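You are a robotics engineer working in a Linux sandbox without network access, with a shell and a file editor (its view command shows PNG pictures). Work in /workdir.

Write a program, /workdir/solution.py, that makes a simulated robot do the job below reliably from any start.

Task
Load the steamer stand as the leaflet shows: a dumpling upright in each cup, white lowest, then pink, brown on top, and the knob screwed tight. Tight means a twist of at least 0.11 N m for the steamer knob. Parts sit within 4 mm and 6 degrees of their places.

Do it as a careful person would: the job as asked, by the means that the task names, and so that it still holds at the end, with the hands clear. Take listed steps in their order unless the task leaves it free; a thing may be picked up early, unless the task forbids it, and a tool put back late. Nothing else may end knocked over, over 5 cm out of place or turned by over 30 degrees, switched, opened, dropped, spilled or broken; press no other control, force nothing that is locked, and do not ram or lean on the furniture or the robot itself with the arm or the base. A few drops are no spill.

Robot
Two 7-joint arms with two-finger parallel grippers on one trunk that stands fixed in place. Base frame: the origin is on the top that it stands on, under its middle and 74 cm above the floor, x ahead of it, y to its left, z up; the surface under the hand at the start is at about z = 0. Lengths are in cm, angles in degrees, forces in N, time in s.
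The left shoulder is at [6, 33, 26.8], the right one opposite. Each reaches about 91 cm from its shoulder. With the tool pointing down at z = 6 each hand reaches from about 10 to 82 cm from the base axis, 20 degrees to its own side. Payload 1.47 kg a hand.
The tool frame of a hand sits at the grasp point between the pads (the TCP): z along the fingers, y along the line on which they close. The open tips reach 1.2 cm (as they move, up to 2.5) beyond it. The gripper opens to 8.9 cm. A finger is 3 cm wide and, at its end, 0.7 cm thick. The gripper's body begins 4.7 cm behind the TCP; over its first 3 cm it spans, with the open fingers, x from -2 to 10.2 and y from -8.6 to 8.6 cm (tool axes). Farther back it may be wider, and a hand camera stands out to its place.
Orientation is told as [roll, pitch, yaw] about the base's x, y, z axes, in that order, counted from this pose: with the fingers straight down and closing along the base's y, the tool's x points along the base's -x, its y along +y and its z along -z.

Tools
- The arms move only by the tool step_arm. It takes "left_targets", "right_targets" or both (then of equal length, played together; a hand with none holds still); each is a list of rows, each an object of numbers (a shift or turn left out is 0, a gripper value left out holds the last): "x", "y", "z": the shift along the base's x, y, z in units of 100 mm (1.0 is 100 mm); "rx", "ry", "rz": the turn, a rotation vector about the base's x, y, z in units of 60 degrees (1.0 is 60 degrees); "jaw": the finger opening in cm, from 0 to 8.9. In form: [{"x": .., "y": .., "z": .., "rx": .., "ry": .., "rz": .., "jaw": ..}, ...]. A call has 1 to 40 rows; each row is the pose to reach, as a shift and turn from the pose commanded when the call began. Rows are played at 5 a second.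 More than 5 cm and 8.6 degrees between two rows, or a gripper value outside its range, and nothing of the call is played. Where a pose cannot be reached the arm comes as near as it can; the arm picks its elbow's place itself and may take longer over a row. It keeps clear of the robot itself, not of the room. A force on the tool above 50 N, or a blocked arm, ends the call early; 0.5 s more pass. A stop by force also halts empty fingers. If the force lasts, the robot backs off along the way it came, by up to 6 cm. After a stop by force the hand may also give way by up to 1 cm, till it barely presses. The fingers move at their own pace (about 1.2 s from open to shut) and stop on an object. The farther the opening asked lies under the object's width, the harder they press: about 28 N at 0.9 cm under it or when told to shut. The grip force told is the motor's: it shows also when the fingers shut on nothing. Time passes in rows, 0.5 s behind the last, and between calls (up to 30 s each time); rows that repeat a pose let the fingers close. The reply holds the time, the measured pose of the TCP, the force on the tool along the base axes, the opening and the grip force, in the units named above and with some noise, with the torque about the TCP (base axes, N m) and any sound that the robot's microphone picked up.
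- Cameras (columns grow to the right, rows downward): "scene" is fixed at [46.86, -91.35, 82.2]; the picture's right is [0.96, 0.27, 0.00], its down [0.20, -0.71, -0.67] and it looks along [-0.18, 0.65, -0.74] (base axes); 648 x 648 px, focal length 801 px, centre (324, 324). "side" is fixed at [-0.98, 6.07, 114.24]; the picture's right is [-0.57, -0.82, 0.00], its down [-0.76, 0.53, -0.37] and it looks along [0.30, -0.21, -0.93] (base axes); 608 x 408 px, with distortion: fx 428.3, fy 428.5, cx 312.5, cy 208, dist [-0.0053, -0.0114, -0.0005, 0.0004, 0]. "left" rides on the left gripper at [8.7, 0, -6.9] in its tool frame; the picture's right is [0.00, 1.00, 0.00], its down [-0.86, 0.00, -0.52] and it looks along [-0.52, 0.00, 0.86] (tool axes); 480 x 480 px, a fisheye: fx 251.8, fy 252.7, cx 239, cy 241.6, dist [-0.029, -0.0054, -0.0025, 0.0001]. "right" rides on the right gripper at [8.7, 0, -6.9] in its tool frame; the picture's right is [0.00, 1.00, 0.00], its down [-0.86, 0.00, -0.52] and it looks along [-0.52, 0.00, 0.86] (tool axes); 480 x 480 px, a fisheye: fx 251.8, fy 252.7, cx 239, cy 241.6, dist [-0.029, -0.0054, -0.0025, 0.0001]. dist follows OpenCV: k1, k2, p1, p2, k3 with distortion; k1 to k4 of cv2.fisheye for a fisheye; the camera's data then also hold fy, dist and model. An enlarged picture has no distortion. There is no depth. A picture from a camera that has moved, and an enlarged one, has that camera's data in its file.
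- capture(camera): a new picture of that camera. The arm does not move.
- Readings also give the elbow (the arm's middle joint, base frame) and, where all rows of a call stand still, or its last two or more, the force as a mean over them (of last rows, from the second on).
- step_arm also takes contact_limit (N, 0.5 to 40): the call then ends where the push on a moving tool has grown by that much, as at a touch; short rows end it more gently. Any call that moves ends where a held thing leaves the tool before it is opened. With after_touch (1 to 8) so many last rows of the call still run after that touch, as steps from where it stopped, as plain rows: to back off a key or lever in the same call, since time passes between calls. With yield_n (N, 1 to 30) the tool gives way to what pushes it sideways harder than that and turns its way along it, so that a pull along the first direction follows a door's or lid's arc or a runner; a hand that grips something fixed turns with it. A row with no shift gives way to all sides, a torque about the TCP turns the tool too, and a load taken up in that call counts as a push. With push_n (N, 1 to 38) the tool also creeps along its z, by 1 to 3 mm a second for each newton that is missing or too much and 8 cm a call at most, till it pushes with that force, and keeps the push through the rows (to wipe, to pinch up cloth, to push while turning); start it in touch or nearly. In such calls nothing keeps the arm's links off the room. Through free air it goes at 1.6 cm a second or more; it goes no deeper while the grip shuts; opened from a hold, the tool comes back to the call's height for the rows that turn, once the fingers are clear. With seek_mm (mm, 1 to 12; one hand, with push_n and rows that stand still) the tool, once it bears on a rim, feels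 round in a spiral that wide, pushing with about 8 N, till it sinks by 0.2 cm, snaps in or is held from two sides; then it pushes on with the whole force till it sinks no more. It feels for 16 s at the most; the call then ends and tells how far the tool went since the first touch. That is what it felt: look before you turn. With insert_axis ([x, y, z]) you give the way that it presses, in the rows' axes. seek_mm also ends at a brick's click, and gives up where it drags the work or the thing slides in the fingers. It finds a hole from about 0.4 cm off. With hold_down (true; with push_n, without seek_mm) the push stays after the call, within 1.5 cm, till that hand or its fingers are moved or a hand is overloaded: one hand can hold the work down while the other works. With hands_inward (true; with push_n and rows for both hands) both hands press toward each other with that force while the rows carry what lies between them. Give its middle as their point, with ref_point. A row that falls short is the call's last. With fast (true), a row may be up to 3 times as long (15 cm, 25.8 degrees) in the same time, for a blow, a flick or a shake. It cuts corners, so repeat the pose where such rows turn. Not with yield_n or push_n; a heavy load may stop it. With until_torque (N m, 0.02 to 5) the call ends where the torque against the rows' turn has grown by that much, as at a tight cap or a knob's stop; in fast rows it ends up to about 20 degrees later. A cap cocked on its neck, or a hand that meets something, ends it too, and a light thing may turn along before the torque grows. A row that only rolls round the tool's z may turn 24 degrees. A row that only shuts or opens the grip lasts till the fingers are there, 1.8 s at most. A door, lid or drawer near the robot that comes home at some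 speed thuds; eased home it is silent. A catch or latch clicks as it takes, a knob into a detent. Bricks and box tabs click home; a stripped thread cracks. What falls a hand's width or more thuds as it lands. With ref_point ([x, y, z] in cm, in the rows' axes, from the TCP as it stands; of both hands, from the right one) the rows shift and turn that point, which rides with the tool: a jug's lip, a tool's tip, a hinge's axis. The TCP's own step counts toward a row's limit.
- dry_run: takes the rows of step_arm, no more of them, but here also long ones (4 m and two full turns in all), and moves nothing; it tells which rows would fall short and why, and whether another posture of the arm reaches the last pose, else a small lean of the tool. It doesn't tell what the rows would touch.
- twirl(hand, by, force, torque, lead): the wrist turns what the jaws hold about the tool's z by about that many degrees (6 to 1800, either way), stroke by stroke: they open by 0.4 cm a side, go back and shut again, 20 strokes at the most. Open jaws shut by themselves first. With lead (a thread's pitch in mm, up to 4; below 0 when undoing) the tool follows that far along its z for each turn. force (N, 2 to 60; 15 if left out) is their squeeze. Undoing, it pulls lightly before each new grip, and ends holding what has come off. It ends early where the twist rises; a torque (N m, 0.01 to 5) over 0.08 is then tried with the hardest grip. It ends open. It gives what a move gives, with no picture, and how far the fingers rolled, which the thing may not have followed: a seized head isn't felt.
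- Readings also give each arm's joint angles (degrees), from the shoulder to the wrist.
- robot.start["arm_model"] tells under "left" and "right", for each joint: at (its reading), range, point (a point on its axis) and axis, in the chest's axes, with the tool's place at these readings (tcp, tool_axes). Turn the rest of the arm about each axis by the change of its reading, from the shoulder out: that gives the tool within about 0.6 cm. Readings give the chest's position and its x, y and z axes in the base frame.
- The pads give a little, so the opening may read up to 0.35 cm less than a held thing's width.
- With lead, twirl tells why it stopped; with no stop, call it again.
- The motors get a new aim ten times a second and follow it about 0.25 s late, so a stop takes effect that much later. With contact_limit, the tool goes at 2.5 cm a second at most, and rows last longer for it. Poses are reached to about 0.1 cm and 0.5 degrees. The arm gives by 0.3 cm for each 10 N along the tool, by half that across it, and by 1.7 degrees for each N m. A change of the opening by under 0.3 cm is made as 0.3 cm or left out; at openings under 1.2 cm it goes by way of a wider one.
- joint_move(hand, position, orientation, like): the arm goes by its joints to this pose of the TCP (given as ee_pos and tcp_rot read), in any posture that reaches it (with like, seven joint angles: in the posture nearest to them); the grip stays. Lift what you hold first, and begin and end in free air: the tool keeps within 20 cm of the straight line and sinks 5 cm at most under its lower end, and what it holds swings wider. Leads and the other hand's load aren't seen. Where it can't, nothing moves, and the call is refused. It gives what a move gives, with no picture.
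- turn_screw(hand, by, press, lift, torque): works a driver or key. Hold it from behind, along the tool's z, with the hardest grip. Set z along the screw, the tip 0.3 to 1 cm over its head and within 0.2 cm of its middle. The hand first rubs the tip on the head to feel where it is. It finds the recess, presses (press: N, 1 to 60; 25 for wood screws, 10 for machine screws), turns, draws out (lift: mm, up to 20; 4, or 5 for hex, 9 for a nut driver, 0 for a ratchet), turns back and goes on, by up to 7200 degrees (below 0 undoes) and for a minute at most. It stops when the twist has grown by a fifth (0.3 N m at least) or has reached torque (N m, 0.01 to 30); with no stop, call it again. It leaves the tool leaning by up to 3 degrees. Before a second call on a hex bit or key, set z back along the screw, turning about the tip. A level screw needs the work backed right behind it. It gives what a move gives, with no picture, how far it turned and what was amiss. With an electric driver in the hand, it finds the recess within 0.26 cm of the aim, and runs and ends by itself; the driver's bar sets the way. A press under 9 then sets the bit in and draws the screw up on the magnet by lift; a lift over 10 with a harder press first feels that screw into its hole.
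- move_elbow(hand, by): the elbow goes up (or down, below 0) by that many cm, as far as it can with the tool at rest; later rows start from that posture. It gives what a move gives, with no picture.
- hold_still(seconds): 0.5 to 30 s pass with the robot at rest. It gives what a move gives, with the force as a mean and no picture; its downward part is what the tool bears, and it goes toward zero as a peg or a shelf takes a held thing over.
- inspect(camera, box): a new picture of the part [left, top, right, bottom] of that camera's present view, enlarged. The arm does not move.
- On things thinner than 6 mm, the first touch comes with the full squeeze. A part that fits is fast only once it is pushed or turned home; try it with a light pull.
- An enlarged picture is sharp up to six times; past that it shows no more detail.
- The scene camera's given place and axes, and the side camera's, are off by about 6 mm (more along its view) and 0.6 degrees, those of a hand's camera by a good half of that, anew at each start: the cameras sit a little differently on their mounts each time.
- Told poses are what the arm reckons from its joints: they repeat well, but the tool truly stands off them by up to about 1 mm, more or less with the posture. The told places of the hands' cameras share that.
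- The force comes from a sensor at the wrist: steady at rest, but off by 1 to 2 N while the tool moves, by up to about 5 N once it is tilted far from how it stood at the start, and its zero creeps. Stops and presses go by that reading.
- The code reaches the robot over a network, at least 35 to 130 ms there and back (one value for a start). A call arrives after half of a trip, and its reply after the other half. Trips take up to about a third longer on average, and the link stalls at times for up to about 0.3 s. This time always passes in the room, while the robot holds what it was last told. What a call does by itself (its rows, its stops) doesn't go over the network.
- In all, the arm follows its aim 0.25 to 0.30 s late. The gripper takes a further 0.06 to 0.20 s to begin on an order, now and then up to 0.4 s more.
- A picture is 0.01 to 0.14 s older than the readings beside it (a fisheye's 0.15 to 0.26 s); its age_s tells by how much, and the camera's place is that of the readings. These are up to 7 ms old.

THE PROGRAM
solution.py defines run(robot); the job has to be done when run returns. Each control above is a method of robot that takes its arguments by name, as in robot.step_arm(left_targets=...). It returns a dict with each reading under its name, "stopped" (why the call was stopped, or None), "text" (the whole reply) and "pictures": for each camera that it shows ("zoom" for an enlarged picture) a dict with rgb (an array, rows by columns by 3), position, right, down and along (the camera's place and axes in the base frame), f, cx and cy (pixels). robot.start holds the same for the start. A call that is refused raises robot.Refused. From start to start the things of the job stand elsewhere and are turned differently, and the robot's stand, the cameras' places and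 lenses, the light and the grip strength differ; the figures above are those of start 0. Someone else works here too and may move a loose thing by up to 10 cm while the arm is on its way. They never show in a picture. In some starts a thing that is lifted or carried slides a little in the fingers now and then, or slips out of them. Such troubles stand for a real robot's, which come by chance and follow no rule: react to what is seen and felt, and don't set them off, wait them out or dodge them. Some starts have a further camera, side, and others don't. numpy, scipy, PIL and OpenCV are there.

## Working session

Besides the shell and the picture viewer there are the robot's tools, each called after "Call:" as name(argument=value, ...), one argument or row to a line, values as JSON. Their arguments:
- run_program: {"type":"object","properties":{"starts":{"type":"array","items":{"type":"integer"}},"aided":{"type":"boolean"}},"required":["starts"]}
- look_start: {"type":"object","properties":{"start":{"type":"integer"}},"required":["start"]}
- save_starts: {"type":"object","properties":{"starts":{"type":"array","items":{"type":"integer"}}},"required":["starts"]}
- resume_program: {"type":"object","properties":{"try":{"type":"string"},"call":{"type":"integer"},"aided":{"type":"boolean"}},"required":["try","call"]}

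Start 0 reads:
t: 0.0
left_ee_pos: [46.21, -2.3, 25.18]
left_tcp_rot: [0.0, 0.0, 0.0]
left_contact_force: [0.0, 0.0, 0.0]
left_ft_torque: [0.0, 0.0, 0.0]
left_opening: 8.87
left_grasp_force: 0.1
left_joint angles: [30.4, 11.9, 12.0, 98.5, -2.6, 69.8, -136.9]
left_elbow: [14.99, 26.41, 54.4]
right_ee_pos: [36.85, -51.69, 34.92]
right_tcp_rot: [0.0, 0.0, 0.0]
right_contact_force: [0.0, 0.0, 0.0]
right_ft_torque: [0.0, 0.0, 0.0]
right_opening: 8.87
right_grasp_force: 0.1
right_joint angles: [-56.9, -24.5, 20.0, 119.2, 8.2, 84.0, 140.6]
right_elbow: [3.31, -25.6, 55.51]
chest position: [0.0, 0.02, 26.78]
chest axes: [[1.0, 0.0, 0.0], [0.0, 1.0, 0.0], [0.0, 0.0, 1.0]]
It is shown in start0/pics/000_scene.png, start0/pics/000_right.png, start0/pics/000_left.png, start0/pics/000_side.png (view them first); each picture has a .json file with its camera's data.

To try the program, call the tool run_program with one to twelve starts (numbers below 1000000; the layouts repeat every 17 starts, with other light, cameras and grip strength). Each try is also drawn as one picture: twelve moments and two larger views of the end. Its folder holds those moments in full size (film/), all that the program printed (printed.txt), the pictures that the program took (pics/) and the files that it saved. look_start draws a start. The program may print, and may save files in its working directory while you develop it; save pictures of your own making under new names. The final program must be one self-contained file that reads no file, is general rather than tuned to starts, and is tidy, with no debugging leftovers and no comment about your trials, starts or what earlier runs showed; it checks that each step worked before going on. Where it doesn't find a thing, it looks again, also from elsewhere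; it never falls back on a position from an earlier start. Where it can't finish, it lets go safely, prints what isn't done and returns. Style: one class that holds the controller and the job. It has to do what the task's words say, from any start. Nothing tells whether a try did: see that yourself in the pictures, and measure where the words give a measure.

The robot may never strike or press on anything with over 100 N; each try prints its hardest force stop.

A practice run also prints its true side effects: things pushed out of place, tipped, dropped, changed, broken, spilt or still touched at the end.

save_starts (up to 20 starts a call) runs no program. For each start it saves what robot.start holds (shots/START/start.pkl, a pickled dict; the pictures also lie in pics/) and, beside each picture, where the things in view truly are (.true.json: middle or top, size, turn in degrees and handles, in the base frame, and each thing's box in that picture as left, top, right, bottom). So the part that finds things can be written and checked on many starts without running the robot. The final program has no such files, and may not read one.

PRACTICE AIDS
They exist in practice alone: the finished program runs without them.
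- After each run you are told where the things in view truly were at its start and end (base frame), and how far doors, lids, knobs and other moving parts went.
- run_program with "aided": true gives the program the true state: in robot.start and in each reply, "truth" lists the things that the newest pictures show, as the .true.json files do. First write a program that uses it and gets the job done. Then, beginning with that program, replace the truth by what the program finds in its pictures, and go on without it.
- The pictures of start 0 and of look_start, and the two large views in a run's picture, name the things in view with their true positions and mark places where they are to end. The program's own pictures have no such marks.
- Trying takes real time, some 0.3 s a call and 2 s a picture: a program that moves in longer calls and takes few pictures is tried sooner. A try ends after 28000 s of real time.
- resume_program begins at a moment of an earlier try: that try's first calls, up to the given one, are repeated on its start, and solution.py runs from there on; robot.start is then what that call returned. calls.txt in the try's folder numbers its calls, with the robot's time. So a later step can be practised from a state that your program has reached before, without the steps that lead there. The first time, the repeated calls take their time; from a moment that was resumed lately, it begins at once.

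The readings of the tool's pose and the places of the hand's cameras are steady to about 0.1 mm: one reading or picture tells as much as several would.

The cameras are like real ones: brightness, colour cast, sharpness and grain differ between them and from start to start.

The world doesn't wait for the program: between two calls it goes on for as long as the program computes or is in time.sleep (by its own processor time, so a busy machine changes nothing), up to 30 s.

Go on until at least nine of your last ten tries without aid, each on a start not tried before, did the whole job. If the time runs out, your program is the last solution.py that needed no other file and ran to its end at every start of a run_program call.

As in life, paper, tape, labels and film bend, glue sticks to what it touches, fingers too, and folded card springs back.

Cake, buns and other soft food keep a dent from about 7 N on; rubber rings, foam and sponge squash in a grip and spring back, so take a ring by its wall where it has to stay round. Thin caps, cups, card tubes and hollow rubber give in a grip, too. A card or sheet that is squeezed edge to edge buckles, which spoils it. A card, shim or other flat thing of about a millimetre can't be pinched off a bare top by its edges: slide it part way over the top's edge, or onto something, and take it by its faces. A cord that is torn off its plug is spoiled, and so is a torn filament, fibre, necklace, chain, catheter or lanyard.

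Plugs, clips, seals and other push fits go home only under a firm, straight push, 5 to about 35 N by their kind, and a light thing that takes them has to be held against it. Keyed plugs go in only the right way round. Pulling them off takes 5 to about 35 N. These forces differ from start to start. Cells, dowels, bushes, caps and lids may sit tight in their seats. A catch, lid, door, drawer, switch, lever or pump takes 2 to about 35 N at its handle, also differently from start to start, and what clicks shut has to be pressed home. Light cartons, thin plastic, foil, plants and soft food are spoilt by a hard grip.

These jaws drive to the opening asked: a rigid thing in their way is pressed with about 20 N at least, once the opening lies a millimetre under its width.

```bash
cd /workdir; ls -laR . | head -50; for f in start0/pics/*.json; do echo $f; cat $f; echo; done; nproc; free -g; python3 -c "import cv2, scipy, numpy; print(cv2.__version__, scipy.__version__, numpy.__version__)"
```

```text
.:
total 16
drwxr-xr-x  4 agent agent 4096 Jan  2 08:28 .
drwxr-xr-x 22 root  root  4096 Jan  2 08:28 ..
drwxr-xr-x  2 agent agent 4096 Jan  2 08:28 pics
drwxr-xr-x  3 agent agent 4096 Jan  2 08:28 start0

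./pics:
total 8
drwxr-xr-x 2 agent agent 4096 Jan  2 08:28 .
drwxr-xr-x 4 agent agent 4096 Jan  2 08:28 ..

./start0:
total 12
drwxr-xr-x 3 agent agent 4096 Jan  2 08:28 .
drwxr-xr-x 4 agent agent 4096 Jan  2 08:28 ..
drwxr-xr-x 2 agent agent 4096 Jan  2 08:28 pics

./start0/pics:
total 1588
drwxr-xr-x 2 agent agent   4096 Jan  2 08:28 .
drwxr-xr-x 3 agent agent   4096 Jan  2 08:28 ..
-rw-r--r-- 1 agent agent    271 Jan  1  1970 000_left.json
-rw-r--r-- 1 agent agent 326206 Jan  1  1970 000_left.png
-rw-r--r-- 1 agent agent    269 Jan  1  1970 000_right.json
-rw-r--r-- 1 agent agent 320852 Jan  1  1970 000_right.png
-rw-r--r-- 1 agent agent    194 Jan  1  1970 000_scene.json
-rw-r--r-- 1 agent agent 612441 Jan  1  1970 000_scene.png
-rw-r--r-- 1 agent agent    276 Jan  1  1970 000_side.json
-rw-r--r-- 1 agent agent 333165 Jan  1  1970 000_side.png
start0/pics/000_left.json
{"position": [37.57, -2.39, 32.18], "right": [-0.0007, 1.0, -0.0024], "down": [0.8553, 0.0019, 0.5181], "along": [0.5181, -0.0016, -0.8553], "f": 251.8, "cx": 239.0, "cy": 241.6, "fy": 252.7, "dist": [-0.029, -0.0054, -0.0025, 0.0001], "model": "fisheye", "age_s": 0.189}
start0/pics/000_right.json
{"position": [28.29, -51.75, 41.78], "right": [-0.0008, 1.0, -0.0017], "down": [0.855, 0.0015, 0.5187], "along": [0.5187, -0.0011, -0.855], "f": 251.8, "cx": 239.0, "cy": 241.6, "fy": 252.7, "dist": [-0.029, -0.0054, -0.0025, 0.0001], "model": "fisheye", "age_s": 0.21}
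start0/pics/000_scene.json
{"position": [46.86, -91.35, 82.2], "right": [0.9616, 0.2743, 0.0], "down": [0.2034, -0.7129, -0.6712], "along": [-0.1841, 0.6454, -0.7413], "f": 801.4, "cx": 324.0, "cy": 324.0, "age_s": 0.081}
start0/pics/000_side.json
{"position": [-0.98, 6.07, 114.24], "right": [-0.5687, -0.8225, 0.0], "down": [-0.7646, 0.5287, -0.3687], "along": [0.3033, -0.2097, -0.9295], "f": 428.3, "cx": 312.5, "cy": 208.0, "fy": 428.5, "dist": [-0.0053, -0.0114, -0.0005, 0.0004, 0], "model": "radial", "age_s": 0.067}
2
               total        used        free      shared  buff/cache   available
Mem:               3           0           3           0           0           3
Swap:              0           0           0
4.12.0 1.16.1 2.3.5
```

View /workdir/start0/pics/000_scene.png

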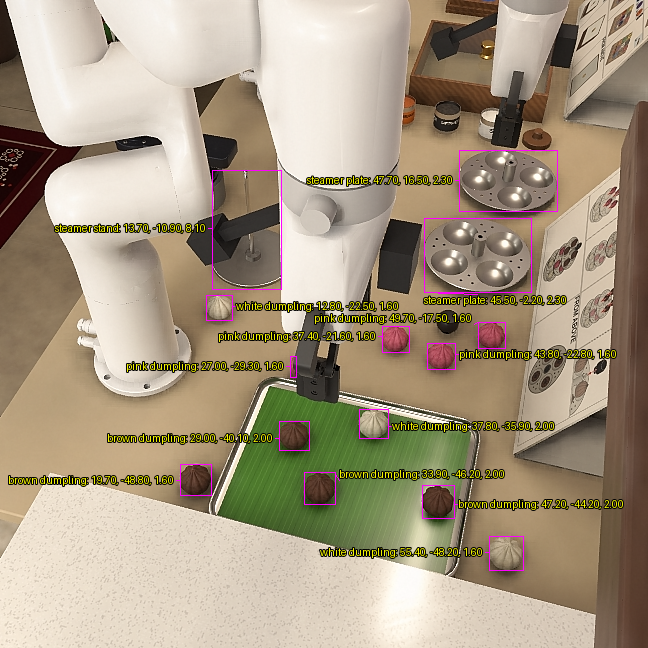

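View /workdir/start0/pics/000_right.png

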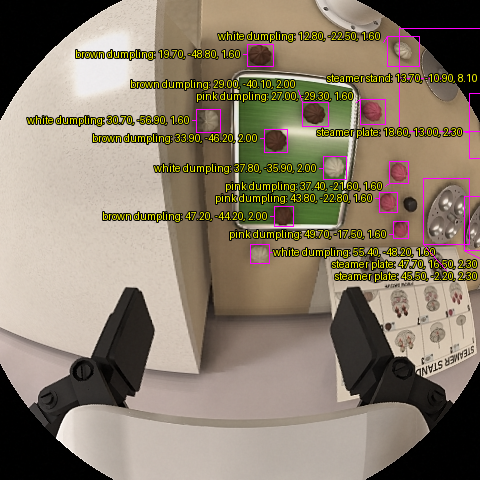

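View /workdir/start0/pics/000_left.png

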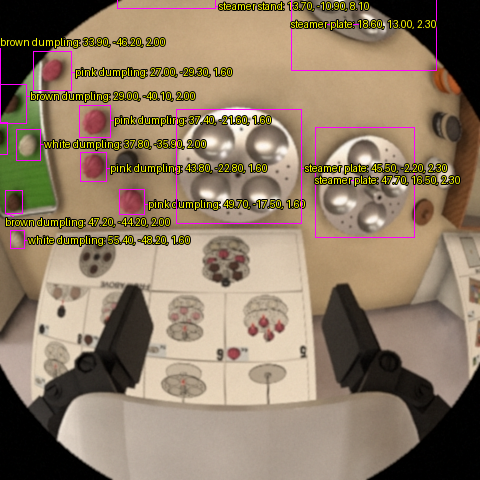

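View /workdir/start0/pics/000_side.png

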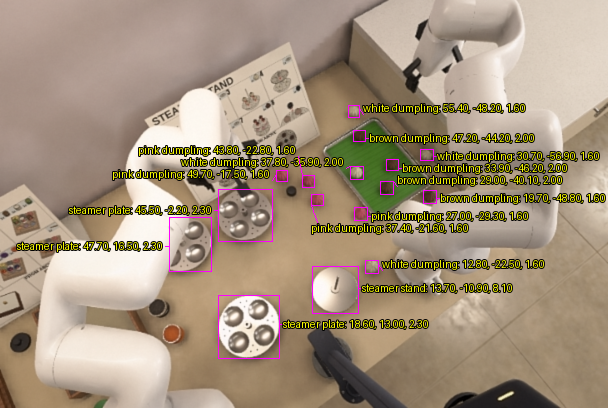

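Call:
save_starts(
  starts=[0,1,2,3,4,5,6,7,8,9,10,11,12,13,14,15,16],
)

```text
shots/0: start.pkl, pics/000_scene.true.json, pics/000_right.true.json, pics/000_left.true.json, pics/000_side.true.json
shots/1: start.pkl, pics/000_scene.true.json, pics/000_right.true.json, pics/000_left.true.json, pics/000_side.true.json
shots/2: start.pkl, pics/000_scene.true.json, pics/000_right.true.json, pics/000_left.true.json, pics/000_side.true.json
shots/3: start.pkl, pics/000_scene.true.json, pics/000_right.true.json, pics/000_left.true.json, pics/000_side.true.json
shots/4: start.pkl, pics/000_scene.true.json, pics/000_right.true.json, pics/000_left.true.json, pics/000_side.true.json
shots/5: start.pkl, pics/000_scene.true.json, pics/000_right.true.json, pics/000_left.true.json, pics/000_side.true.json
shots/6: start.pkl, pics/000_scene.true.json, pics/000_right.true.json, pics/000_left.true.json, pics/000_side.true.json
shots/7: start.pkl, pics/000_scene.true.json, pics/000_right.true.json, pics/000_left.true.json, pics/000_side.true.json
shots/8: start.pkl, pics/000_scene.true.json, pics/000_right.true.json, pics/000_left.true.json, pics/000_side.true.json
shots/9: start.pkl, pics/000_scene.true.json, pics/000_right.true.json, pics/000_left.true.json, pics/000_side.true.json
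shots/10: start.pkl, pics/000_scene.true.json, pics/000_right.true.json, pics/000_left.true.json, pics/000_side.true.json
shots/11: start.pkl, pics/000_scene.true.json, pics/000_right.true.json, pics/000_left.true.json, pics/000_side.true.json
shots/12: start.pkl, pics/000_scene.true.json, pics/000_right.true.json, pics/000_left.true.json, pics/000_side.true.json
shots/13: start.pkl, pics/000_scene.true.json, pics/000_right.true.json, pics/000_left.true.json, pics/000_side.true.json
shots/14: start.pkl, pics/000_scene.true.json, pics/000_right.true.json, pics/000_left.true.json, pics/000_side.true.json
shots/15: start.pkl, pics/000_scene.true.json, pics/000_right.true.json, pics/000_left.true.json, pics/000_side.true.json
shots/16: start.pkl, pics/000_scene.true.json, pics/000_right.true.json, pics/000_left.true.json, pics/000_side.true.json
```

```bash
cd /workdir; ls shots/0 shots/0/pics; cat shots/0/pics/000_side.true.json; echo; python3 -c "
import pickle,pprint
d=pickle.load(open('shots/0/start.pkl','rb'))
for k,v in d.items():
    if k=='pictures':
        for c,p in v.items(): print(c,{a:(b if a!='rgb' else b.shape) for a,b in p.items()})
    else: print(k, v)
"
```

```text
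shots/0:
pics
start.pkl

shots/0/pics:
000_left.json
000_left.png
000_left.true.json
000_right.json
000_right.png
000_right.true.json
000_scene.json
000_scene.png
000_scene.true.json
000_side.json
000_side.png
000_side.true.json
{"time_s": 0.0, "things": [{"name": "steamer stand", "centre": [13.7, -10.9, 8.1], "size": [12.4, 12.4, 16.2], "yaw": 18.0, "tilt": 0, "foot_top_z": [0.0, 16.2], "box": [312, 266, 358, 313]}, {"name": "steamer plate", "centre": [18.6, 13.0, 2.3], "size": [15.6, 15.6, 4.6], "yaw": -64.0, "tilt": 0, "foot_top_z": [0.0, 4.6], "box": [218, 295, 279, 358]}, {"name": "white dumpling", "centre": [12.8, -22.5, 1.6], "size": [3.6, 3.4, 3.2], "yaw": 114.0, "tilt": 0, "foot_top_z": [0.0, 3.2], "box": [365, 260, 378, 273]}, {"name": "white dumpling", "centre": [55.4, -48.2, 1.6], "size": [3.6, 3.4, 3.2], "yaw": 118.0, "tilt": 0, "foot_top_z": [0.0, 3.2], "box": [348, 105, 359, 117]}, {"name": "white dumpling", "centre": [30.7, -56.9, 1.6], "size": [3.6, 3.4, 3.2], "yaw": -24.0, "tilt": 0, "foot_top_z": [0.0, 3.2], "box": [420, 149, 433, 160]}, {"name": "white dumpling", "centre": [37.8, -35.9, 2.0], "size": [3.6, 3.4, 3.2], "yaw": -145.0, "tilt": 0, "foot_top_z": [0.4, 3.6], "box": [350, 166, 363, 179]}, {"name": "steamer plate", "centre": [47.7, 16.5, 2.3], "size": [15.6, 15.6, 4.6], "yaw": -70.0, "tilt": 0, "foot_top_z": [0.0, 4.6], "box": [169, 217, 211, 271]}, {"name": "pink dumpling", "centre": [49.7, -17.5, 1.6], "size": [3.6, 3.4, 3.2], "yaw": 71.0, "tilt": 0, "foot_top_z": [0.0, 3.2], "box": [276, 170, 287, 181]}, {"name": "pink dumpling", "centre": [27.0, -29.3, 1.6], "size": [3.6, 3.4, 3.2], "yaw": -90.0, "tilt": 0, "foot_top_z": [0.0, 3.2], "box": [354, 207, 367, 220]}, {"name": "pink dumpling", "centre": [43.8, -22.8, 1.6], "size": [3.6, 3.4, 3.2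], "yaw": 77.0, "tilt": 0, "foot_top_z": [0.0, 3.2], "box": [302, 175, 314, 187]}, {"name": "pink dumpling", "centre": [37.4, -21.6, 1.6], "size": [3.6, 3.4, 3.2], "yaw": -112.0, "tilt": 0, "foot_top_z": [0.0, 3.2], "box": [311, 194, 323, 205]}, {"name": "steamer plate", "centre": [45.5, -2.2, 2.3], "size": [15.6, 15.6, 4.6], "yaw": -50.0, "tilt": 0, "foot_top_z": [0.0, 4.6], "box": [218, 189, 272, 241]}, {"name": "brown dumpling", "centre": [29.0, -40.1, 2.0], "size": [3.6, 3.4, 3.2], "yaw": -43.0, "tilt": 0, "foot_top_z": [0.4, 3.6], "box": [380, 181, 393, 194]}, {"name": "brown dumpling", "centre": [47.2, -44.2, 2.0], "size": [3.6, 3.4, 3.2], "yaw": -29.0, "tilt": 0, "foot_top_z": [0.4, 3.6], "box": [353, 130, 365, 141]}, {"name": "brown dumpling", "centre": [33.9, -46.2, 2.0], "size": [3.6, 3.4, 3.2], "yaw": -96.0, "tilt": 0, "foot_top_z": [0.4, 3.6], "box": [386, 159, 398, 170]}, {"name": "brown dumpling", "centre": [19.7, -48.8, 1.6], "size": [3.6, 3.4, 3.2], "yaw": -107.0, "tilt": 0, "foot_top_z": [0.0, 3.2], "box": [423, 190, 436, 203]}]}
stopped None
text t: 0.0
left_ee_pos: [46.21, -2.3, 25.18]
left_tcp_rot: [0.0, 0.0, 0.0]
left_contact_force: [0.0, 0.0, 0.0]
left_ft_torque: [0.0, 0.0, 0.0]
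left_opening: 8.87
left_grasp_force: 0.1
left_joint angles: [30.4, 11.9, 12.0, 98.5, -2.6, 69.8, -136.9]
left_elbow: [14.99, 26.41, 54.4]
right_ee_pos: [36.85, -51.69, 34.92]
right_tcp_rot: [0.0, 0.0, 0.0]
right_contact_force: [0.0, 0.0, 0.0]
right_ft_torque: [0.0, 0.0, 0.0]
right_opening: 8.87
right_grasp_force: 0.1
right_joint angles: [-56.9, -24.5, 20.0, 119.2, 8.2, 84.0, 140.6]
right_elbow: [3.31, -25.6, 55.51]
chest position: [0.0, 0.02, 26.78]
chest axes: [[1.0, 0.0, 0.0], [0.0, 1.0, 0.0], [0.0, 0.0, 1.0]]
t 0.0
left_ee_pos [46.21, -2.3, 25.18]
left_tcp_rot [0.0, 0.0, 0.0]
left_contact_force [0.0, 0.0, 0.0]
left_ft_torque [0.0, 0.0, 0.0]
left_opening 8.87
left_grasp_force 0.1
left_joint angles [30.4, 11.9, 12.0, 98.5, -2.6, 69.8, -136.9]
left_elbow [14.99, 26.41, 54.4]
right_ee_pos [36.85, -51.69, 34.92]
right_tcp_rot [0.0, 0.0, 0.0]
right_contact_force [0.0, 0.0, 0.0]
right_ft_torque [0.0, 0.0, 0.0]
right_opening 8.87
right_grasp_force 0.1
right_joint angles [-56.9, -24.5, 20.0, 119.2, 8.2, 84.0, 140.6]
right_elbow [3.31, -25.6, 55.51]
chest position [0.0, 0.02, 26.78]
chest axes [[1.0, 0.0, 0.0], [0.0, 1.0, 0.0], [0.0, 0.0, 1.0]]
scene {'position': array([ 46.86, -91.35,  82.2 ]), 'right': array([0.9616, 0.2743, 0.    ]), 'down': array([ 0.2034, -0.7129, -0.6712]), 'along': array([-0.1841,  0.6454, -0.7413]), 'f': 801.4, 'cx': 324.0, 'cy': 324.0, 'age_s': 0.081, 'rgb': (648, 648, 3)}
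right {'position': array([ 28.29, -51.75,  41.78]), 'right': array([-8.0e-04,  1.0e+00, -1.7e-03]), 'down': array([0.855 , 0.0015, 0.5187]), 'along': array([ 0.5187, -0.0011, -0.855 ]), 'f': 251.8, 'cx': 239.0, 'cy': 241.6, 'fy': 252.7, 'dist': array([-0.029 , -0.0054, -0.0025,  0.0001]), 'model': 'fisheye', 'age_s': 0.21, 'rgb': (480, 480, 3)}
left {'position': array([37.57, -2.39, 32.18]), 'right': array([-7.0e-04,  1.0e+00, -2.4e-03]), 'down': array([0.8553, 0.0019, 0.5181]), 'along': array([ 0.5181, -0.0016, -0.8553]), 'f': 251.8, 'cx': 239.0, 'cy': 241.6, 'fy': 252.7, 'dist': array([-0.029 , -0.0054, -0.0025,  0.0001]), 'model': 'fisheye', 'age_s': 0.189, 'rgb': (480, 480, 3)}
side {'position': array([ -0.98,   6.07, 114.24]), 'right': array([-0.5687, -0.8225,  0.    ]), 'down': array([-0.7646,  0.5287, -0.3687]), 'along': array([ 0.3033, -0.2097, -0.9295]), 'f': 428.3, 'cx': 312.5, 'cy': 208.0, 'fy': 428.5, 'dist': array([-0.0053, -0.0114, -0.0005,  0.0004,  0.    ]), 'model': 'radial', 'age_s': 0.067, 'rgb': (408, 608, 3)}
arm_model {'left': {'at': [30.42, 11.95, 12.04, 98.46, -2.64, 69.84, -136.89], 'range': [[-175.0, 175.0], [-116.0, 118.0], [-175.0, 175.0], [-3.0, 181.0], [-175.0, 175.0], [-95.0, 178.0], [-175.0, 175.0]], 'point': [[6.0, 33.0, 0.0], [6.0, 33.0, 0.0], [11.23, 29.93, 28.67], [15.01, 26.44, 27.61], [40.67, 2.9, 23.09], [40.67, 2.9, 23.09], [46.22, -2.3, 13.39]], 'axis': [[0.0, 0.0, -1.0], [0.5064, 0.8623, 0.0], [-0.1785, 0.1048, -0.9783], [0.6712, 0.74, -0.0432], [-0.6853, 0.6418, 0.3442], [0.6836, 0.7299, 0.0001], [-0.0004, 0.0002, 1.0]], 'slides': [False, False, False, False, False, False, False], 'tcp': [46.22, -2.3, -1.59], 'tool_axes': [[-1.0, 0.0002, -0.0004], [0.0002, 1.0, -0.0002], [0.0004, -0.0002, -1.0]]}, 'right': {'at': [-56.86, -24.49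, 20.0, 119.17, 8.24, 84.04, 140.62], 'range': [[-175.0, 175.0], [-116.0, 118.0], [-175.0, 175.0], [-3.0, 181.0], [-175.0, 175.0], [-95.0, 178.0], [-175.0, 175.0]], 'point': [[6.0, -33.0, 0.0], [6.0, -33.0, 0.0], [-0.64, -22.83, 26.67], [3.32, -25.61, 28.71], [30.96, -46.88, 32.8], [30.96, -46.88, 32.8], [36.84, -51.7, 23.1]], 'axis': [[0.0, 0.0, 1.0], [0.8374, 0.5466, 0.0], [-0.2266, 0.3471, 0.91], [0.6167, 0.7743, -0.1418], [0.7687, -0.6312, -0.1035], [0.6346, 0.7728, 0.0007], [0.0007, 0.0003, -1.0]], 'slides': [False, False, False, False, False, False, False], 'tcp': [36.85, -51.69, 8.12], 'tool_axes': [[-1.0, 0.0002, -0.0007], [0.0002, 1.0, 0.0003], [0.0007, 0.0003, -1.0]]}}
```

```bash
cd /workdir; mkdir -p dev; cat > dev/montage.py <<'E'
import sys,cv2,numpy as np
def mont(files,cols,size,out,labels=None):
    ims=[]
    for i,f in enumerate(files):
        im=cv2.imread(f) if isinstance(f,str) else f
        if im is None: im=np.zeros((size,size,3),np.uint8)
        s=size/max(im.shape[:2]); im=cv2.resize(im,None,fx=s,fy=s,interpolation=cv2.INTER_AREA if s<1 else cv2.INTER_CUBIC)
        c=np.zeros((size,size,3),np.uint8); c[:im.shape[0],:im.shape[1]]=im[:size,:size]
        cv2.putText(c,labels[i] if labels else (f[-32:] if isinstance(f,str) else str(i)),(3,14),0,0.45,(0,255,255),1)
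        ims.append(c)
    while len(ims)%cols: ims.append(np.zeros_like(ims[0]))
    cv2.imwrite(out,np.vstack([np.hstack(ims[i:i+cols]) for i in range(0,len(ims),cols)]))
if __name__=='__main__':
    mont(sys.argv[4:],int(sys.argv[1]),int(sys.argv[2]),sys.argv[3])
E
python3 dev/montage.py 3 600 dev/m1.png shots/{1,2,3,4,5,6}/pics/000_scene.png
python3 dev/montage.py 3 600 dev/m2.png shots/{7,8,9,10,11,12}/pics/000_scene.png
python3 dev/montage.py 3 600 dev/m3.png shots/{13,14,15,16,0}/pics/000_scene.png
python3 - <<'E'
import json,glob,pickle
for s in range(17):
    T={}
    for f in glob.glob(f'shots/{s}/pics/*.true.json'):
        for t in json.load(open(f))['things']:
            T[(t['name'],tuple(t['centre']))]=t
    d=pickle.load(open(f'shots/{s}/start.pkl','rb'))
    print(s,d['left_ee_pos'],d['left_tcp_rot'],d['right_ee_pos'],d['right_tcp_rot'],d['chest position'],d['scene']['position'])
    names=sorted({k[0] for k in T})
    for n in names:
        L=[t for k,t in T.items() if k[0]==n]
        print('   ',n,L[0]['size'],[(t['centre'][0],t['centre'][1],t['foot_top_z'][0]) for t in L], [t['yaw'] for t in L] if 'dump' not in n else '', [t['tilt'] for t in L if t['tilt']])
E
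```

```text
Traceback (most recent call last):
  File "<stdin>", line 8, in <module>
KeyError: 'scene'
```

View /workdir/dev/m1.png

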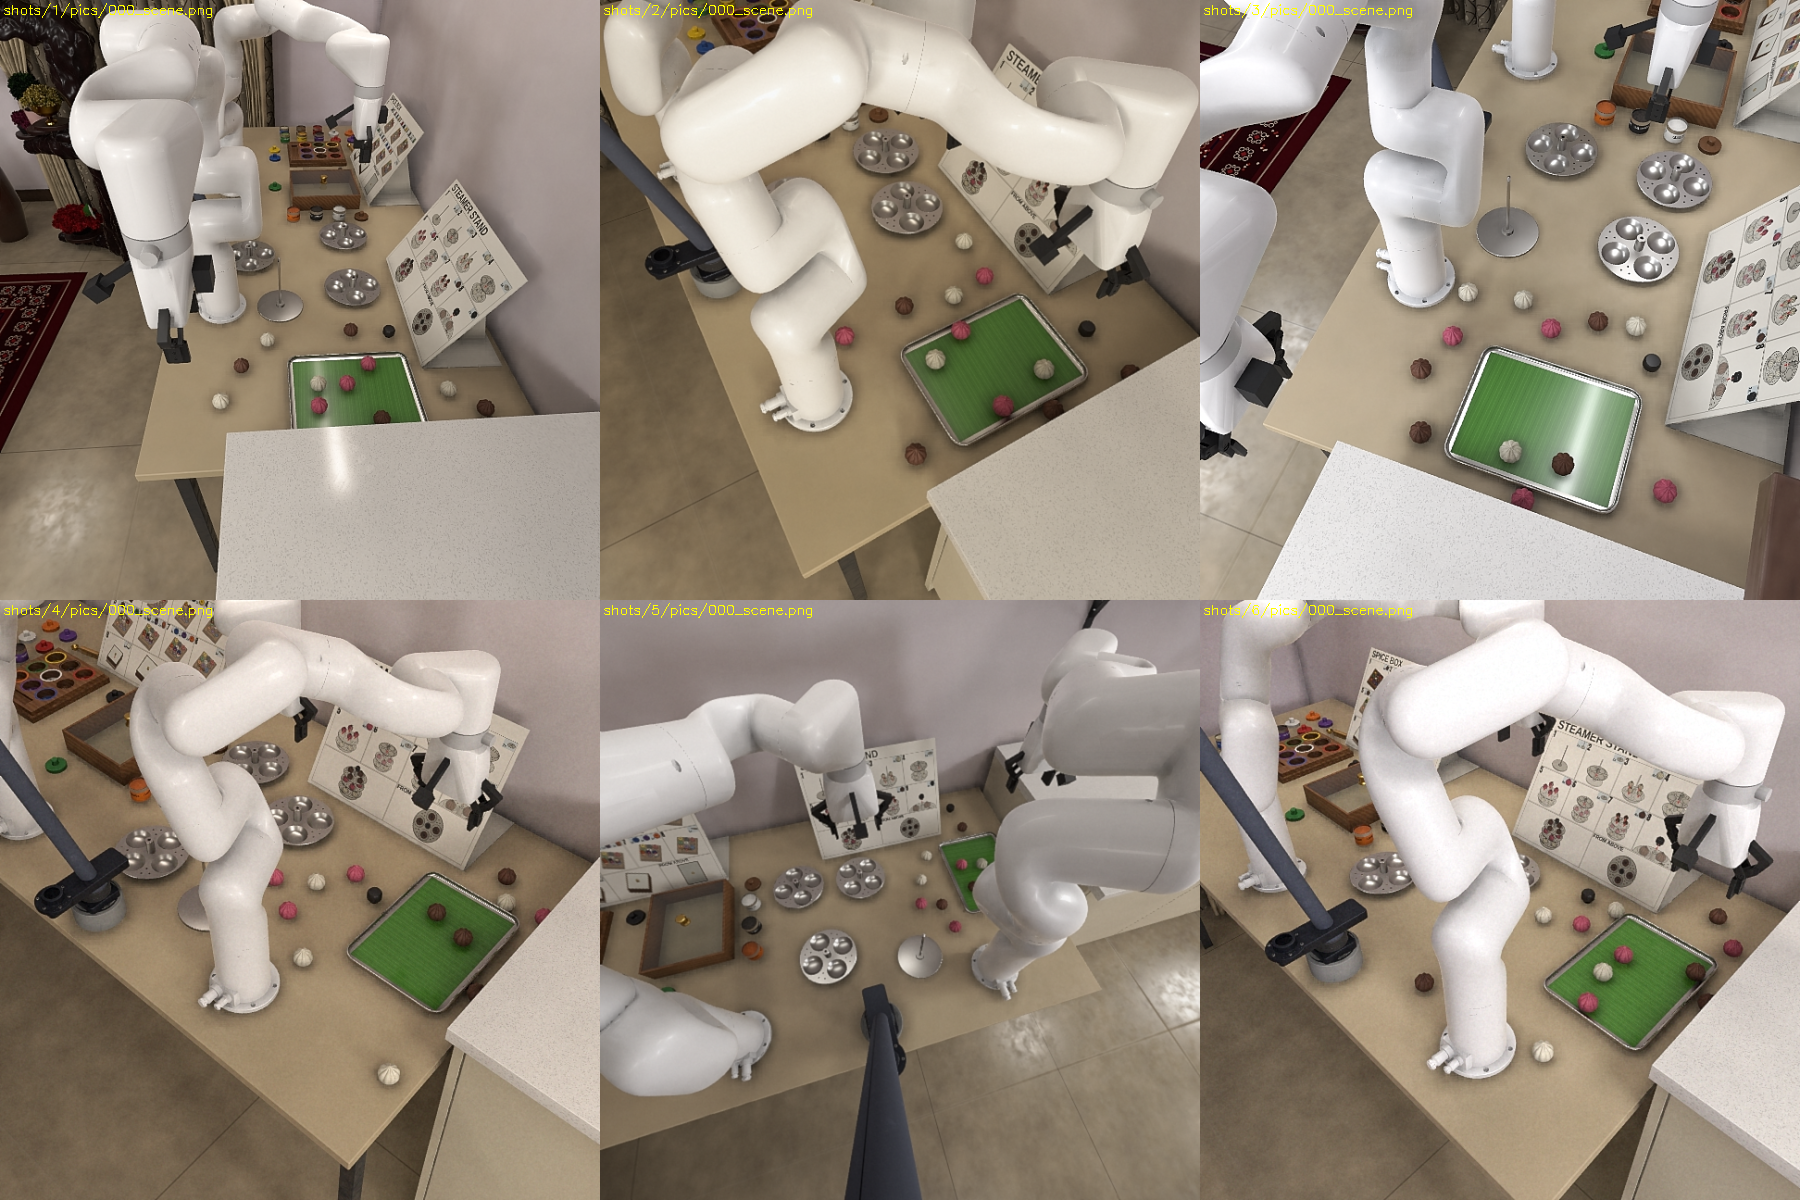

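```bash
cd /workdir; python3 - <<'E'
import json,glob,pickle
for s in range(17):
    T={}
    for f in glob.glob(f'shots/{s}/pics/*.true.json'):
        for t in json.load(open(f))['things']:
            T[(t['name'],tuple(t['centre']))]=t
    d=pickle.load(open(f'shots/{s}/start.pkl','rb'))
    print(s,d['left_ee_pos'],d['left_tcp_rot'],d['right_ee_pos'],d['right_tcp_rot'],d['chest position'],d['pictures']['scene']['position'],list(d['pictures']))
    names=sorted({k[0] for k in T})
    for n in names:
        L=[t for k,t in T.items() if k[0]==n]
        print('   ',n,L[0]['size'],' '.join('(%.1f,%.1f%s)'%(t['centre'][0],t['centre'][1],'' if t['foot_top_z'][0]==0 else ',%.1f'%t['foot_top_z'][0]) for t in L), [t['yaw'] for t in L] if 'dump' not in n else '', [t['tilt'] for t in L if t['tilt']] or '')
E
```

```text
0 [46.21, -2.3, 25.18] [0.0, 0.0, 0.0] [36.85, -51.69, 34.92] [0.0, 0.0, 0.0] [0.0, 0.02, 26.78] [ 46.86 -91.35  82.2 ] ['scene', 'right', 'left', 'side']
    brown dumpling [3.6, 3.4, 3.2] (29.0,-40.1,0.4) (47.2,-44.2,0.4) (33.9,-46.2,0.4) (19.7,-48.8)  
    pink dumpling [3.6, 3.4, 3.2] (49.7,-17.5) (27.0,-29.3) (43.8,-22.8) (37.4,-21.6)  
    steamer plate [15.6, 15.6, 4.6] (18.6,13.0) (47.7,16.5) (45.5,-2.2) [-64.0, -70.0, -50.0] 
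    steamer stand [12.4, 12.4, 16.2] (13.7,-10.9) [18.0] 
    white dumpling [3.6, 3.4, 3.2] (12.8,-22.5) (55.4,-48.2) (30.7,-56.9) (37.8,-35.9,0.4)  
1 [46.2, -0.89, 28.46] [-0.1, 0.1, -0.2] [6.83, -73.02, 33.86] [0.0, 0.0, 0.0] [0.01, 0.01, 26.8] [  20.12 -114.88   76.77] ['scene', 'right', 'left', 'side']
    brown dumpling [3.6, 3.4, 3.2] (63.8,-68.4) (38.8,-44.3) (11.8,-54.0) (41.1,-69.9,0.4)  
    pink dumpling [3.6, 3.4, 3.2] (35.3,-60.6,0.4) (41.0,-55.5,0.4) (27.3,-75.5) (28.5,-65.9,0.4)  
    steamer plate [15.6, 15.6, 4.6] (12.9,-11.7) (42.9,-2.3) (41.8,-27.8) [3.0, -88.0, -87.0] 
    steamer stand [12.4, 12.4, 16.2] (21.4,-33.4) [-54.0] 
    white dumpling [3.6, 3.4, 3.2] (17.9,-46.3) (7.7,-63.2) (57.4,-63.2) (28.9,-60.3,0.4)  
2 [45.87, -5.92, 24.01] [0.1, 0.1, 0.0] [43.86, -46.73, 30.04] [0.0, 0.0, 0.0] [0.01, 0.0, 26.8] [ -2.39 -76.4   91.48] ['scene', 'right', 'left', 'side']
    brown dumpling [3.6, 3.4, 3.2] (28.5,-24.1) (56.7,-56.2) (15.9,-50.4) (40.3,-55.0)  
    pink dumpling [3.6, 3.4, 3.2] (46.0,-25.5) (33.1,-50.4,0.4) (15.5,-24.6) (34.9,-34.1,0.4)  
    steamer plate [15.6, 15.6, 4.6] (20.3,11.7) (46.2,16.7) (41.6,-1.7) [172.0, -81.0, -17.0] 
    steamer stand [12.4, 12.4, 16.2] (19.5,-10.3) [-56.0] 
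    white dumpling [3.6, 3.4, 3.2] (47.3,-15.8) (27.6,-37.1,0.4) (38.1,-26.5) (43.5,-48.1,0.4)  
3 [38.96, -3.93, 29.72] [0.0, 0.0, 0.1] [6.89, -73.01, 32.61] [0.0, 0.0, -0.1] [-0.01, 0.01, 26.81] [ 40.74 -87.47  97.91] ['scene', 'right', 'left', 'side']
    brown dumpling [3.6, 3.4, 3.2] (13.5,-50.4) (41.1,-58.1,0.4) (39.7,-31.2) (17.9,-60.8)  
    pink dumpling [3.6, 3.4, 3.2] (57.1,-56.7) (16.3,-42.7) (36.9,-65.4) (32.2,-35.4)  
    steamer plate [15.6, 15.6, 4.6] (21.3,7.2) (45.8,6.9) (42.8,-13.1) [93.0, -99.0, -55.0] 
    steamer stand [12.4, 12.4, 16.2] (17.6,-17.1) [-37.0] 
    white dumpling [3.6, 3.4, 3.2] (25.7,-31.4) (46.3,-29.9) (32.7,-59.0,0.4) (15.5,-33.3)  
4 [45.82, -6.62, 21.87] [0.0, 0.0, 0.0] [42.65, -47.89, 25.79] [-0.1, 0.0, 0.0] [0.0, 0.0, 26.8] [-49.12 -96.   114.11] ['scene', 'right', 'left', 'side']
    brown dumpling [3.6, 3.4, 3.2] (58.6,-54.5) (41.4,-49.6,0.4) (30.9,-65.6) (39.5,-56.8,0.4)  
    pink dumpling [3.6, 3.4, 3.2] (54.0,-65.5) (23.4,-27.8) (39.5,-31.4) (28.2,-20.0)  
    steamer plate [15.6, 15.6, 4.6] (16.9,4.0) (52.1,8.3) (43.7,-12.2) [-7.0, -89.0, -55.0] 
    steamer stand [12.4, 12.4, 16.2] (14.7,-15.1) [65.0] 
    white dumpling [3.6, 3.4, 3.2] (16.8,-37.4) (8.0,-63.5) (52.5,-58.1) (32.6,-27.0)  
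5 [38.84, -5.09, 28.63] [0.0, 0.0, 0.0] [40.21, -48.83, 30.21] [0.0, 0.0, 0.0] [-0.0, -0.01, 26.8] [-9.35 -1.87 78.6 ] ['scene', 'right', 'left', 'side']
    brown dumpling [3.6, 3.4, 3.2] (30.8,-37.0,0.4) (29.8,-56.0) (27.7,-25.5) (55.2,-43.0)  
    pink dumpling [3.6, 3.4, 3.2] (38.4,-56.8) (19.7,-26.7) (39.7,-36.5,0.4) (29.7,-19.5)  
    steamer plate [15.6, 15.6, 4.6] (21.0,10.1) (45.8,15.7) (44.1,-3.7) [-69.0, -79.0, -43.0] 
    steamer stand [12.4, 12.4, 16.2] (14.3,-14.3) [-95.0] 
    white dumpling [3.6, 3.4, 3.2] (16.6,-44.6) (46.5,-26.8) (37.9,-22.1) (38.2,-43.0,0.4)  
6 [50.56, -0.46, 28.51] [0.0, 0.0, 0.0] [41.56, -48.75, 24.75] [0.0, 0.1, 0.0] [-0.0, 0.01, 26.8] [-31.26 -74.95  80.14] ['scene', 'right', 'left', 'side']
    brown dumpling [3.6, 3.4, 3.2] (8.1,-16.6) (39.9,-56.2) (61.8,-46.2) (44.6,-50.9,0.4)  
    pink dumpling [3.6, 3.4, 3.2] (38.9,-38.8,0.4) (25.0,-41.1,0.4) (40.5,-27.5) (55.5,-52.8)  
    steamer plate [15.6, 15.6, 4.6] (22.9,15.3) (50.3,16.6) (42.1,-4.4) [-76.0, -83.0, 6.0] 
    steamer stand [12.4, 12.4, 16.2] (21.1,-15.1) [-140.0] 
    white dumpling [3.6, 3.4, 3.2] (12.1,-41.9) (48.8,-30.0) (37.0,-20.1) (32.6,-38.7,0.4)  
7 [45.54, -8.32, 28.93] [0.0, -0.1, 0.0] [6.82, -73.05, 31.98] [0.0, 0.0, 0.0] [0.01, -0.01, 26.81] [  6.47 -98.54  96.66] ['scene', 'right', 'left', 'side']
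    brown dumpling [3.6, 3.4, 3.2] (11.7,-72.1) (48.2,-54.2,0.4) (43.0,-53.8,0.4) (56.2,-67.5)  
    pink dumpling [3.6, 3.4, 3.2] (34.8,-44.9) (52.5,-60.0) (46.8,-38.9) (13.8,-63.4)  
    steamer plate [15.6, 15.6, 4.6] (22.0,-8.8) (49.5,-2.8) (44.7,-22.9) [-7.0, -81.0, -54.0] 
    steamer stand [12.4, 12.4, 16.2] (21.6,-29.6) [129.0] 
    white dumpling [3.6, 3.4, 3.2] (7.1,-50.1) (48.4,-65.9,0.4) (35.0,-38.3) (39.0,-75.4)  
8 [38.99, -3.8, 30.79] [0.0, 0.0, 0.0] [6.82, -73.07, 25.06] [0.0, 0.0, 0.0] [0.0, -0.02, 26.79] [  44.24 -102.93   90.27] ['scene', 'right', 'left', 'side']
    brown dumpling [3.6, 3.4, 3.2] (28.7,-62.4,0.4) (56.0,-62.0) (34.6,-59.0,0.4) (48.6,-37.5)  
    pink dumpling [3.6, 3.4, 3.2] (48.6,-55.3,0.4) (27.4,-76.7) (19.1,-46.1) (7.7,-50.3)  
    steamer plate [15.6, 15.6, 4.6] (15.4,-12.7) (48.8,-3.2) (45.5,-22.2) [179.0, -77.0, -50.0] 
    steamer stand [12.4, 12.4, 16.2] (29.1,-31.2) [-89.0] 
    white dumpling [3.6, 3.4, 3.2] (27.6,-43.8) (42.3,-37.3) (48.1,-61.5,0.4) (9.8,-60.6)  
9 [46.2, -2.61, 27.85] [0.0, 0.0, 0.0] [6.84, -73.03, 24.22] [0.0, 0.0, 0.0] [0.0, -0.0, 26.8] [-1.23 15.36 95.38] ['scene', 'right', 'left', 'side']
    brown dumpling [3.6, 3.4, 3.2] (31.6,-40.7) (32.5,-58.9,0.4) (38.4,-62.1,0.4) (34.2,-75.9)  
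    pink dumpling [3.6, 3.4, 3.2] (10.4,-42.1) (49.7,-41.6) (58.3,-63.7) (26.0,-70.2,0.4)  
    steamer plate [15.6, 15.6, 4.6] (17.3,-6.3) (47.7,-3.5) (45.5,-22.2) [87.0, -70.0, -50.0] 
    steamer stand [12.4, 12.4, 16.2] (23.6,-27.2) [-63.0] 
    white dumpling [3.6, 3.4, 3.2] (44.9,-60.9,0.4) (40.7,-70.8,0.4) (31.0,-46.3) (42.1,-38.2)  
10 [45.79, -6.88, 21.8] [0.0, 0.0, 0.0] [41.55, -48.81, 29.59] [0.0, 0.0, -0.1] [-0.0, 0.02, 26.8] [  -3.51 -113.7    94.18] ['scene', 'right', 'left', 'side']
    brown dumpling [3.6, 3.4, 3.2] (30.1,-41.4,0.4) (39.6,-39.6,0.4) (14.3,-41.7) (62.6,-51.9)  
    pink dumpling [3.6, 3.4, 3.2] (16.6,-34.6) (32.3,-28.2) (45.8,-39.1,0.4) (47.6,-22.5)  
    steamer plate [15.6, 15.6, 4.6] (24.1,2.2) (42.3,11.3) (45.5,-7.2) [2.0, -92.0, -50.0] 
    steamer stand [12.4, 12.4, 16.2] (26.4,-17.4) [-91.0] 
    white dumpling [3.6, 3.4, 3.2] (24.7,-31.7) (41.9,-29.7) (31.5,-34.8) (20.4,-47.1)  
11 [46.07, -4.47, 21.87] [0.0, 0.0, 0.0] [35.02, -40.57, 34.56] [0.0, 0.0, 0.1] [-0.0, -0.0, 26.8] [   0.91 -102.83   78.34] ['scene', 'right', 'left', 'side']
    brown dumpling [3.6, 3.4, 3.2] (55.1,-57.4) (54.0,-68.7) (7.5,-52.0) (16.9,-59.2)  
    pink dumpling [3.6, 3.4, 3.2] (29.6,-55.0,0.4) (35.4,-32.9) (49.2,-41.9) (10.9,-41.5)  
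    steamer plate [15.6, 15.6, 4.6] (19.5,-1.2) (50.0,0.9) (42.8,-18.4) [95.0, -79.0, -45.0] 
    steamer stand [12.4, 12.4, 16.2] (23.5,-29.2) [-177.0] 
    white dumpling [3.6, 3.4, 3.2] (29.6,-49.0,0.4) (21.4,-17.7) (43.4,-50.8,0.4) (41.3,-41.8)  
12 [45.88, -6.11, 21.91] [0.0, 0.0, 0.1] [6.82, -73.06, 27.39] [0.0, 0.0, 0.0] [-0.01, 0.01, 26.8] [ 45.47 -99.15  91.51] ['scene', 'right', 'left', 'side']
    brown dumpling [3.6, 3.4, 3.2] (29.9,-44.3) (40.5,-68.5,0.4) (33.5,-62.0,0.4) (40.3,-62.2,0.4)  
    pink dumpling [3.6, 3.4, 3.2] (56.8,-62.0) (44.2,-45.0) (19.9,-48.2) (27.1,-69.7,0.4)  
    steamer plate [15.6, 15.6, 4.6] (21.1,-6.8) (44.4,-3.2) (45.5,-22.2) [-119.0, -97.0, -50.0] 
    steamer stand [12.4, 12.4, 16.2] (19.0,-27.1) [-93.0] 
    white dumpling [3.6, 3.4, 3.2] (24.3,-56.4,0.4) (3.5,-56.0) (31.3,-75.5) (22.7,-38.0)  
13 [38.93, 4.21, 33.38] [0.0, 0.0, 0.0] [23.33, -69.11, 27.02] [0.0, 0.0, 0.0] [0.02, 0.01, 26.8] [-25.04  29.83  87.92] ['scene', 'right', 'left', 'side']
    brown dumpling [3.6, 3.4, 3.2] (43.5,-24.0) (44.3,-37.7,0.4) (30.6,-43.9,0.4) (23.6,-25.5)  
    pink dumpling [3.6, 3.4, 3.2] (33.4,-55.8) (26.5,-18.0) (62.2,-43.5) (24.5,-40.8,0.4)  
    steamer plate [15.6, 15.6, 4.6] (23.3,12.6) (51.3,16.6) (45.5,-2.2) [-91.0, -86.0, -50.0] 
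    steamer stand [12.4, 12.4, 16.2] (19.0,-6.0) [-18.0] 
    white dumpling [3.6, 3.4, 3.2] (44.5,-17.9) (50.4,-17.0) (17.3,-45.6) (39.7,-55.2)  
14 [39.0, -3.27, 28.11] [0.0, 0.0, 0.0] [6.91, -73.03, 31.17] [0.0, 0.1, 0.2] [-0.01, -0.03, 26.78] [   3.69 -119.74   65.01] ['scene', 'right', 'left', 'side']
    brown dumpling [3.6, 3.4, 3.2] (62.1,-64.1) (20.5,-56.1) (54.8,-69.1) (45.9,-42.6)  
    pink dumpling [3.6, 3.4, 3.2] (39.1,-65.2,0.4) (42.3,-54.8,0.4) (25.3,-47.1) (30.1,-60.5,0.4)  
    steamer plate [15.6, 15.6, 4.6] (18.0,-7.7) (42.0,-5.1) (41.2,-27.5) [46.0, -54.0, 176.0] 
    steamer stand [12.4, 12.4, 16.2] (23.3,-35.1) [101.0] 
    white dumpling [3.6, 3.4, 3.2] (27.3,-69.8,0.4) (10.7,-46.9) (31.2,-77.0) (5.3,-54.6)  
15 [46.3, -0.7, 33.1] [0.0, 0.0, 0.0] [34.34, -52.51, 34.91] [0.0, 0.0, 0.0] [0.0, 0.01, 26.8] [ 15.9  -95.57  81.87] ['scene', 'right', 'left', 'side']
    brown dumpling [3.6, 3.4, 3.2] (37.1,-51.7,0.4) (27.6,-51.9,0.4) (27.9,-66.2) (41.2,-44.9,0.4)  
    pink dumpling [3.6, 3.4, 3.2] (7.5,-45.3) (43.0,-34.8) (25.5,-30.0) (47.4,-28.7)  
    steamer plate [15.6, 15.6, 4.6] (27.3,7.7) (46.3,6.0) (45.5,-12.2) [-90.0, -93.0, -50.0] 
    steamer stand [12.4, 12.4, 16.2] (24.1,-12.2) [-45.0] 
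    white dumpling [3.6, 3.4, 3.2] (31.9,-30.3) (35.6,-36.8) (57.0,-64.6) (25.7,-58.4,0.4)  
16 [39.04, -2.92, 33.44] [0.0, 0.0, 0.0] [6.82, -73.03, 25.05] [0.0, 0.0, 0.0] [-0.01, 0.0, 26.81] [ 21.29 -94.42  91.45] ['scene', 'right', 'left', 'side']
    brown dumpling [3.6, 3.4, 3.2] (16.0,-45.3) (66.3,-59.8) (9.8,-44.3) (60.1,-69.4)  
    pink dumpling [3.6, 3.4, 3.2] (17.9,-64.3) (30.4,-55.9,0.4) (36.1,-47.2) (31.5,-75.8)  
    steamer plate [15.6, 15.6, 4.6] (11.4,-16.6) (43.6,-2.3) (45.5,-22.2) [10.0, -82.0, -50.0] 
    steamer stand [12.4, 12.4, 16.2] (27.5,-36.4) [-88.0] 
    white dumpling [3.6, 3.4, 3.2] (16.4,-31.6) (48.5,-61.9,0.4) (9.0,-61.4) (33.1,-62.7,0.4)  
```

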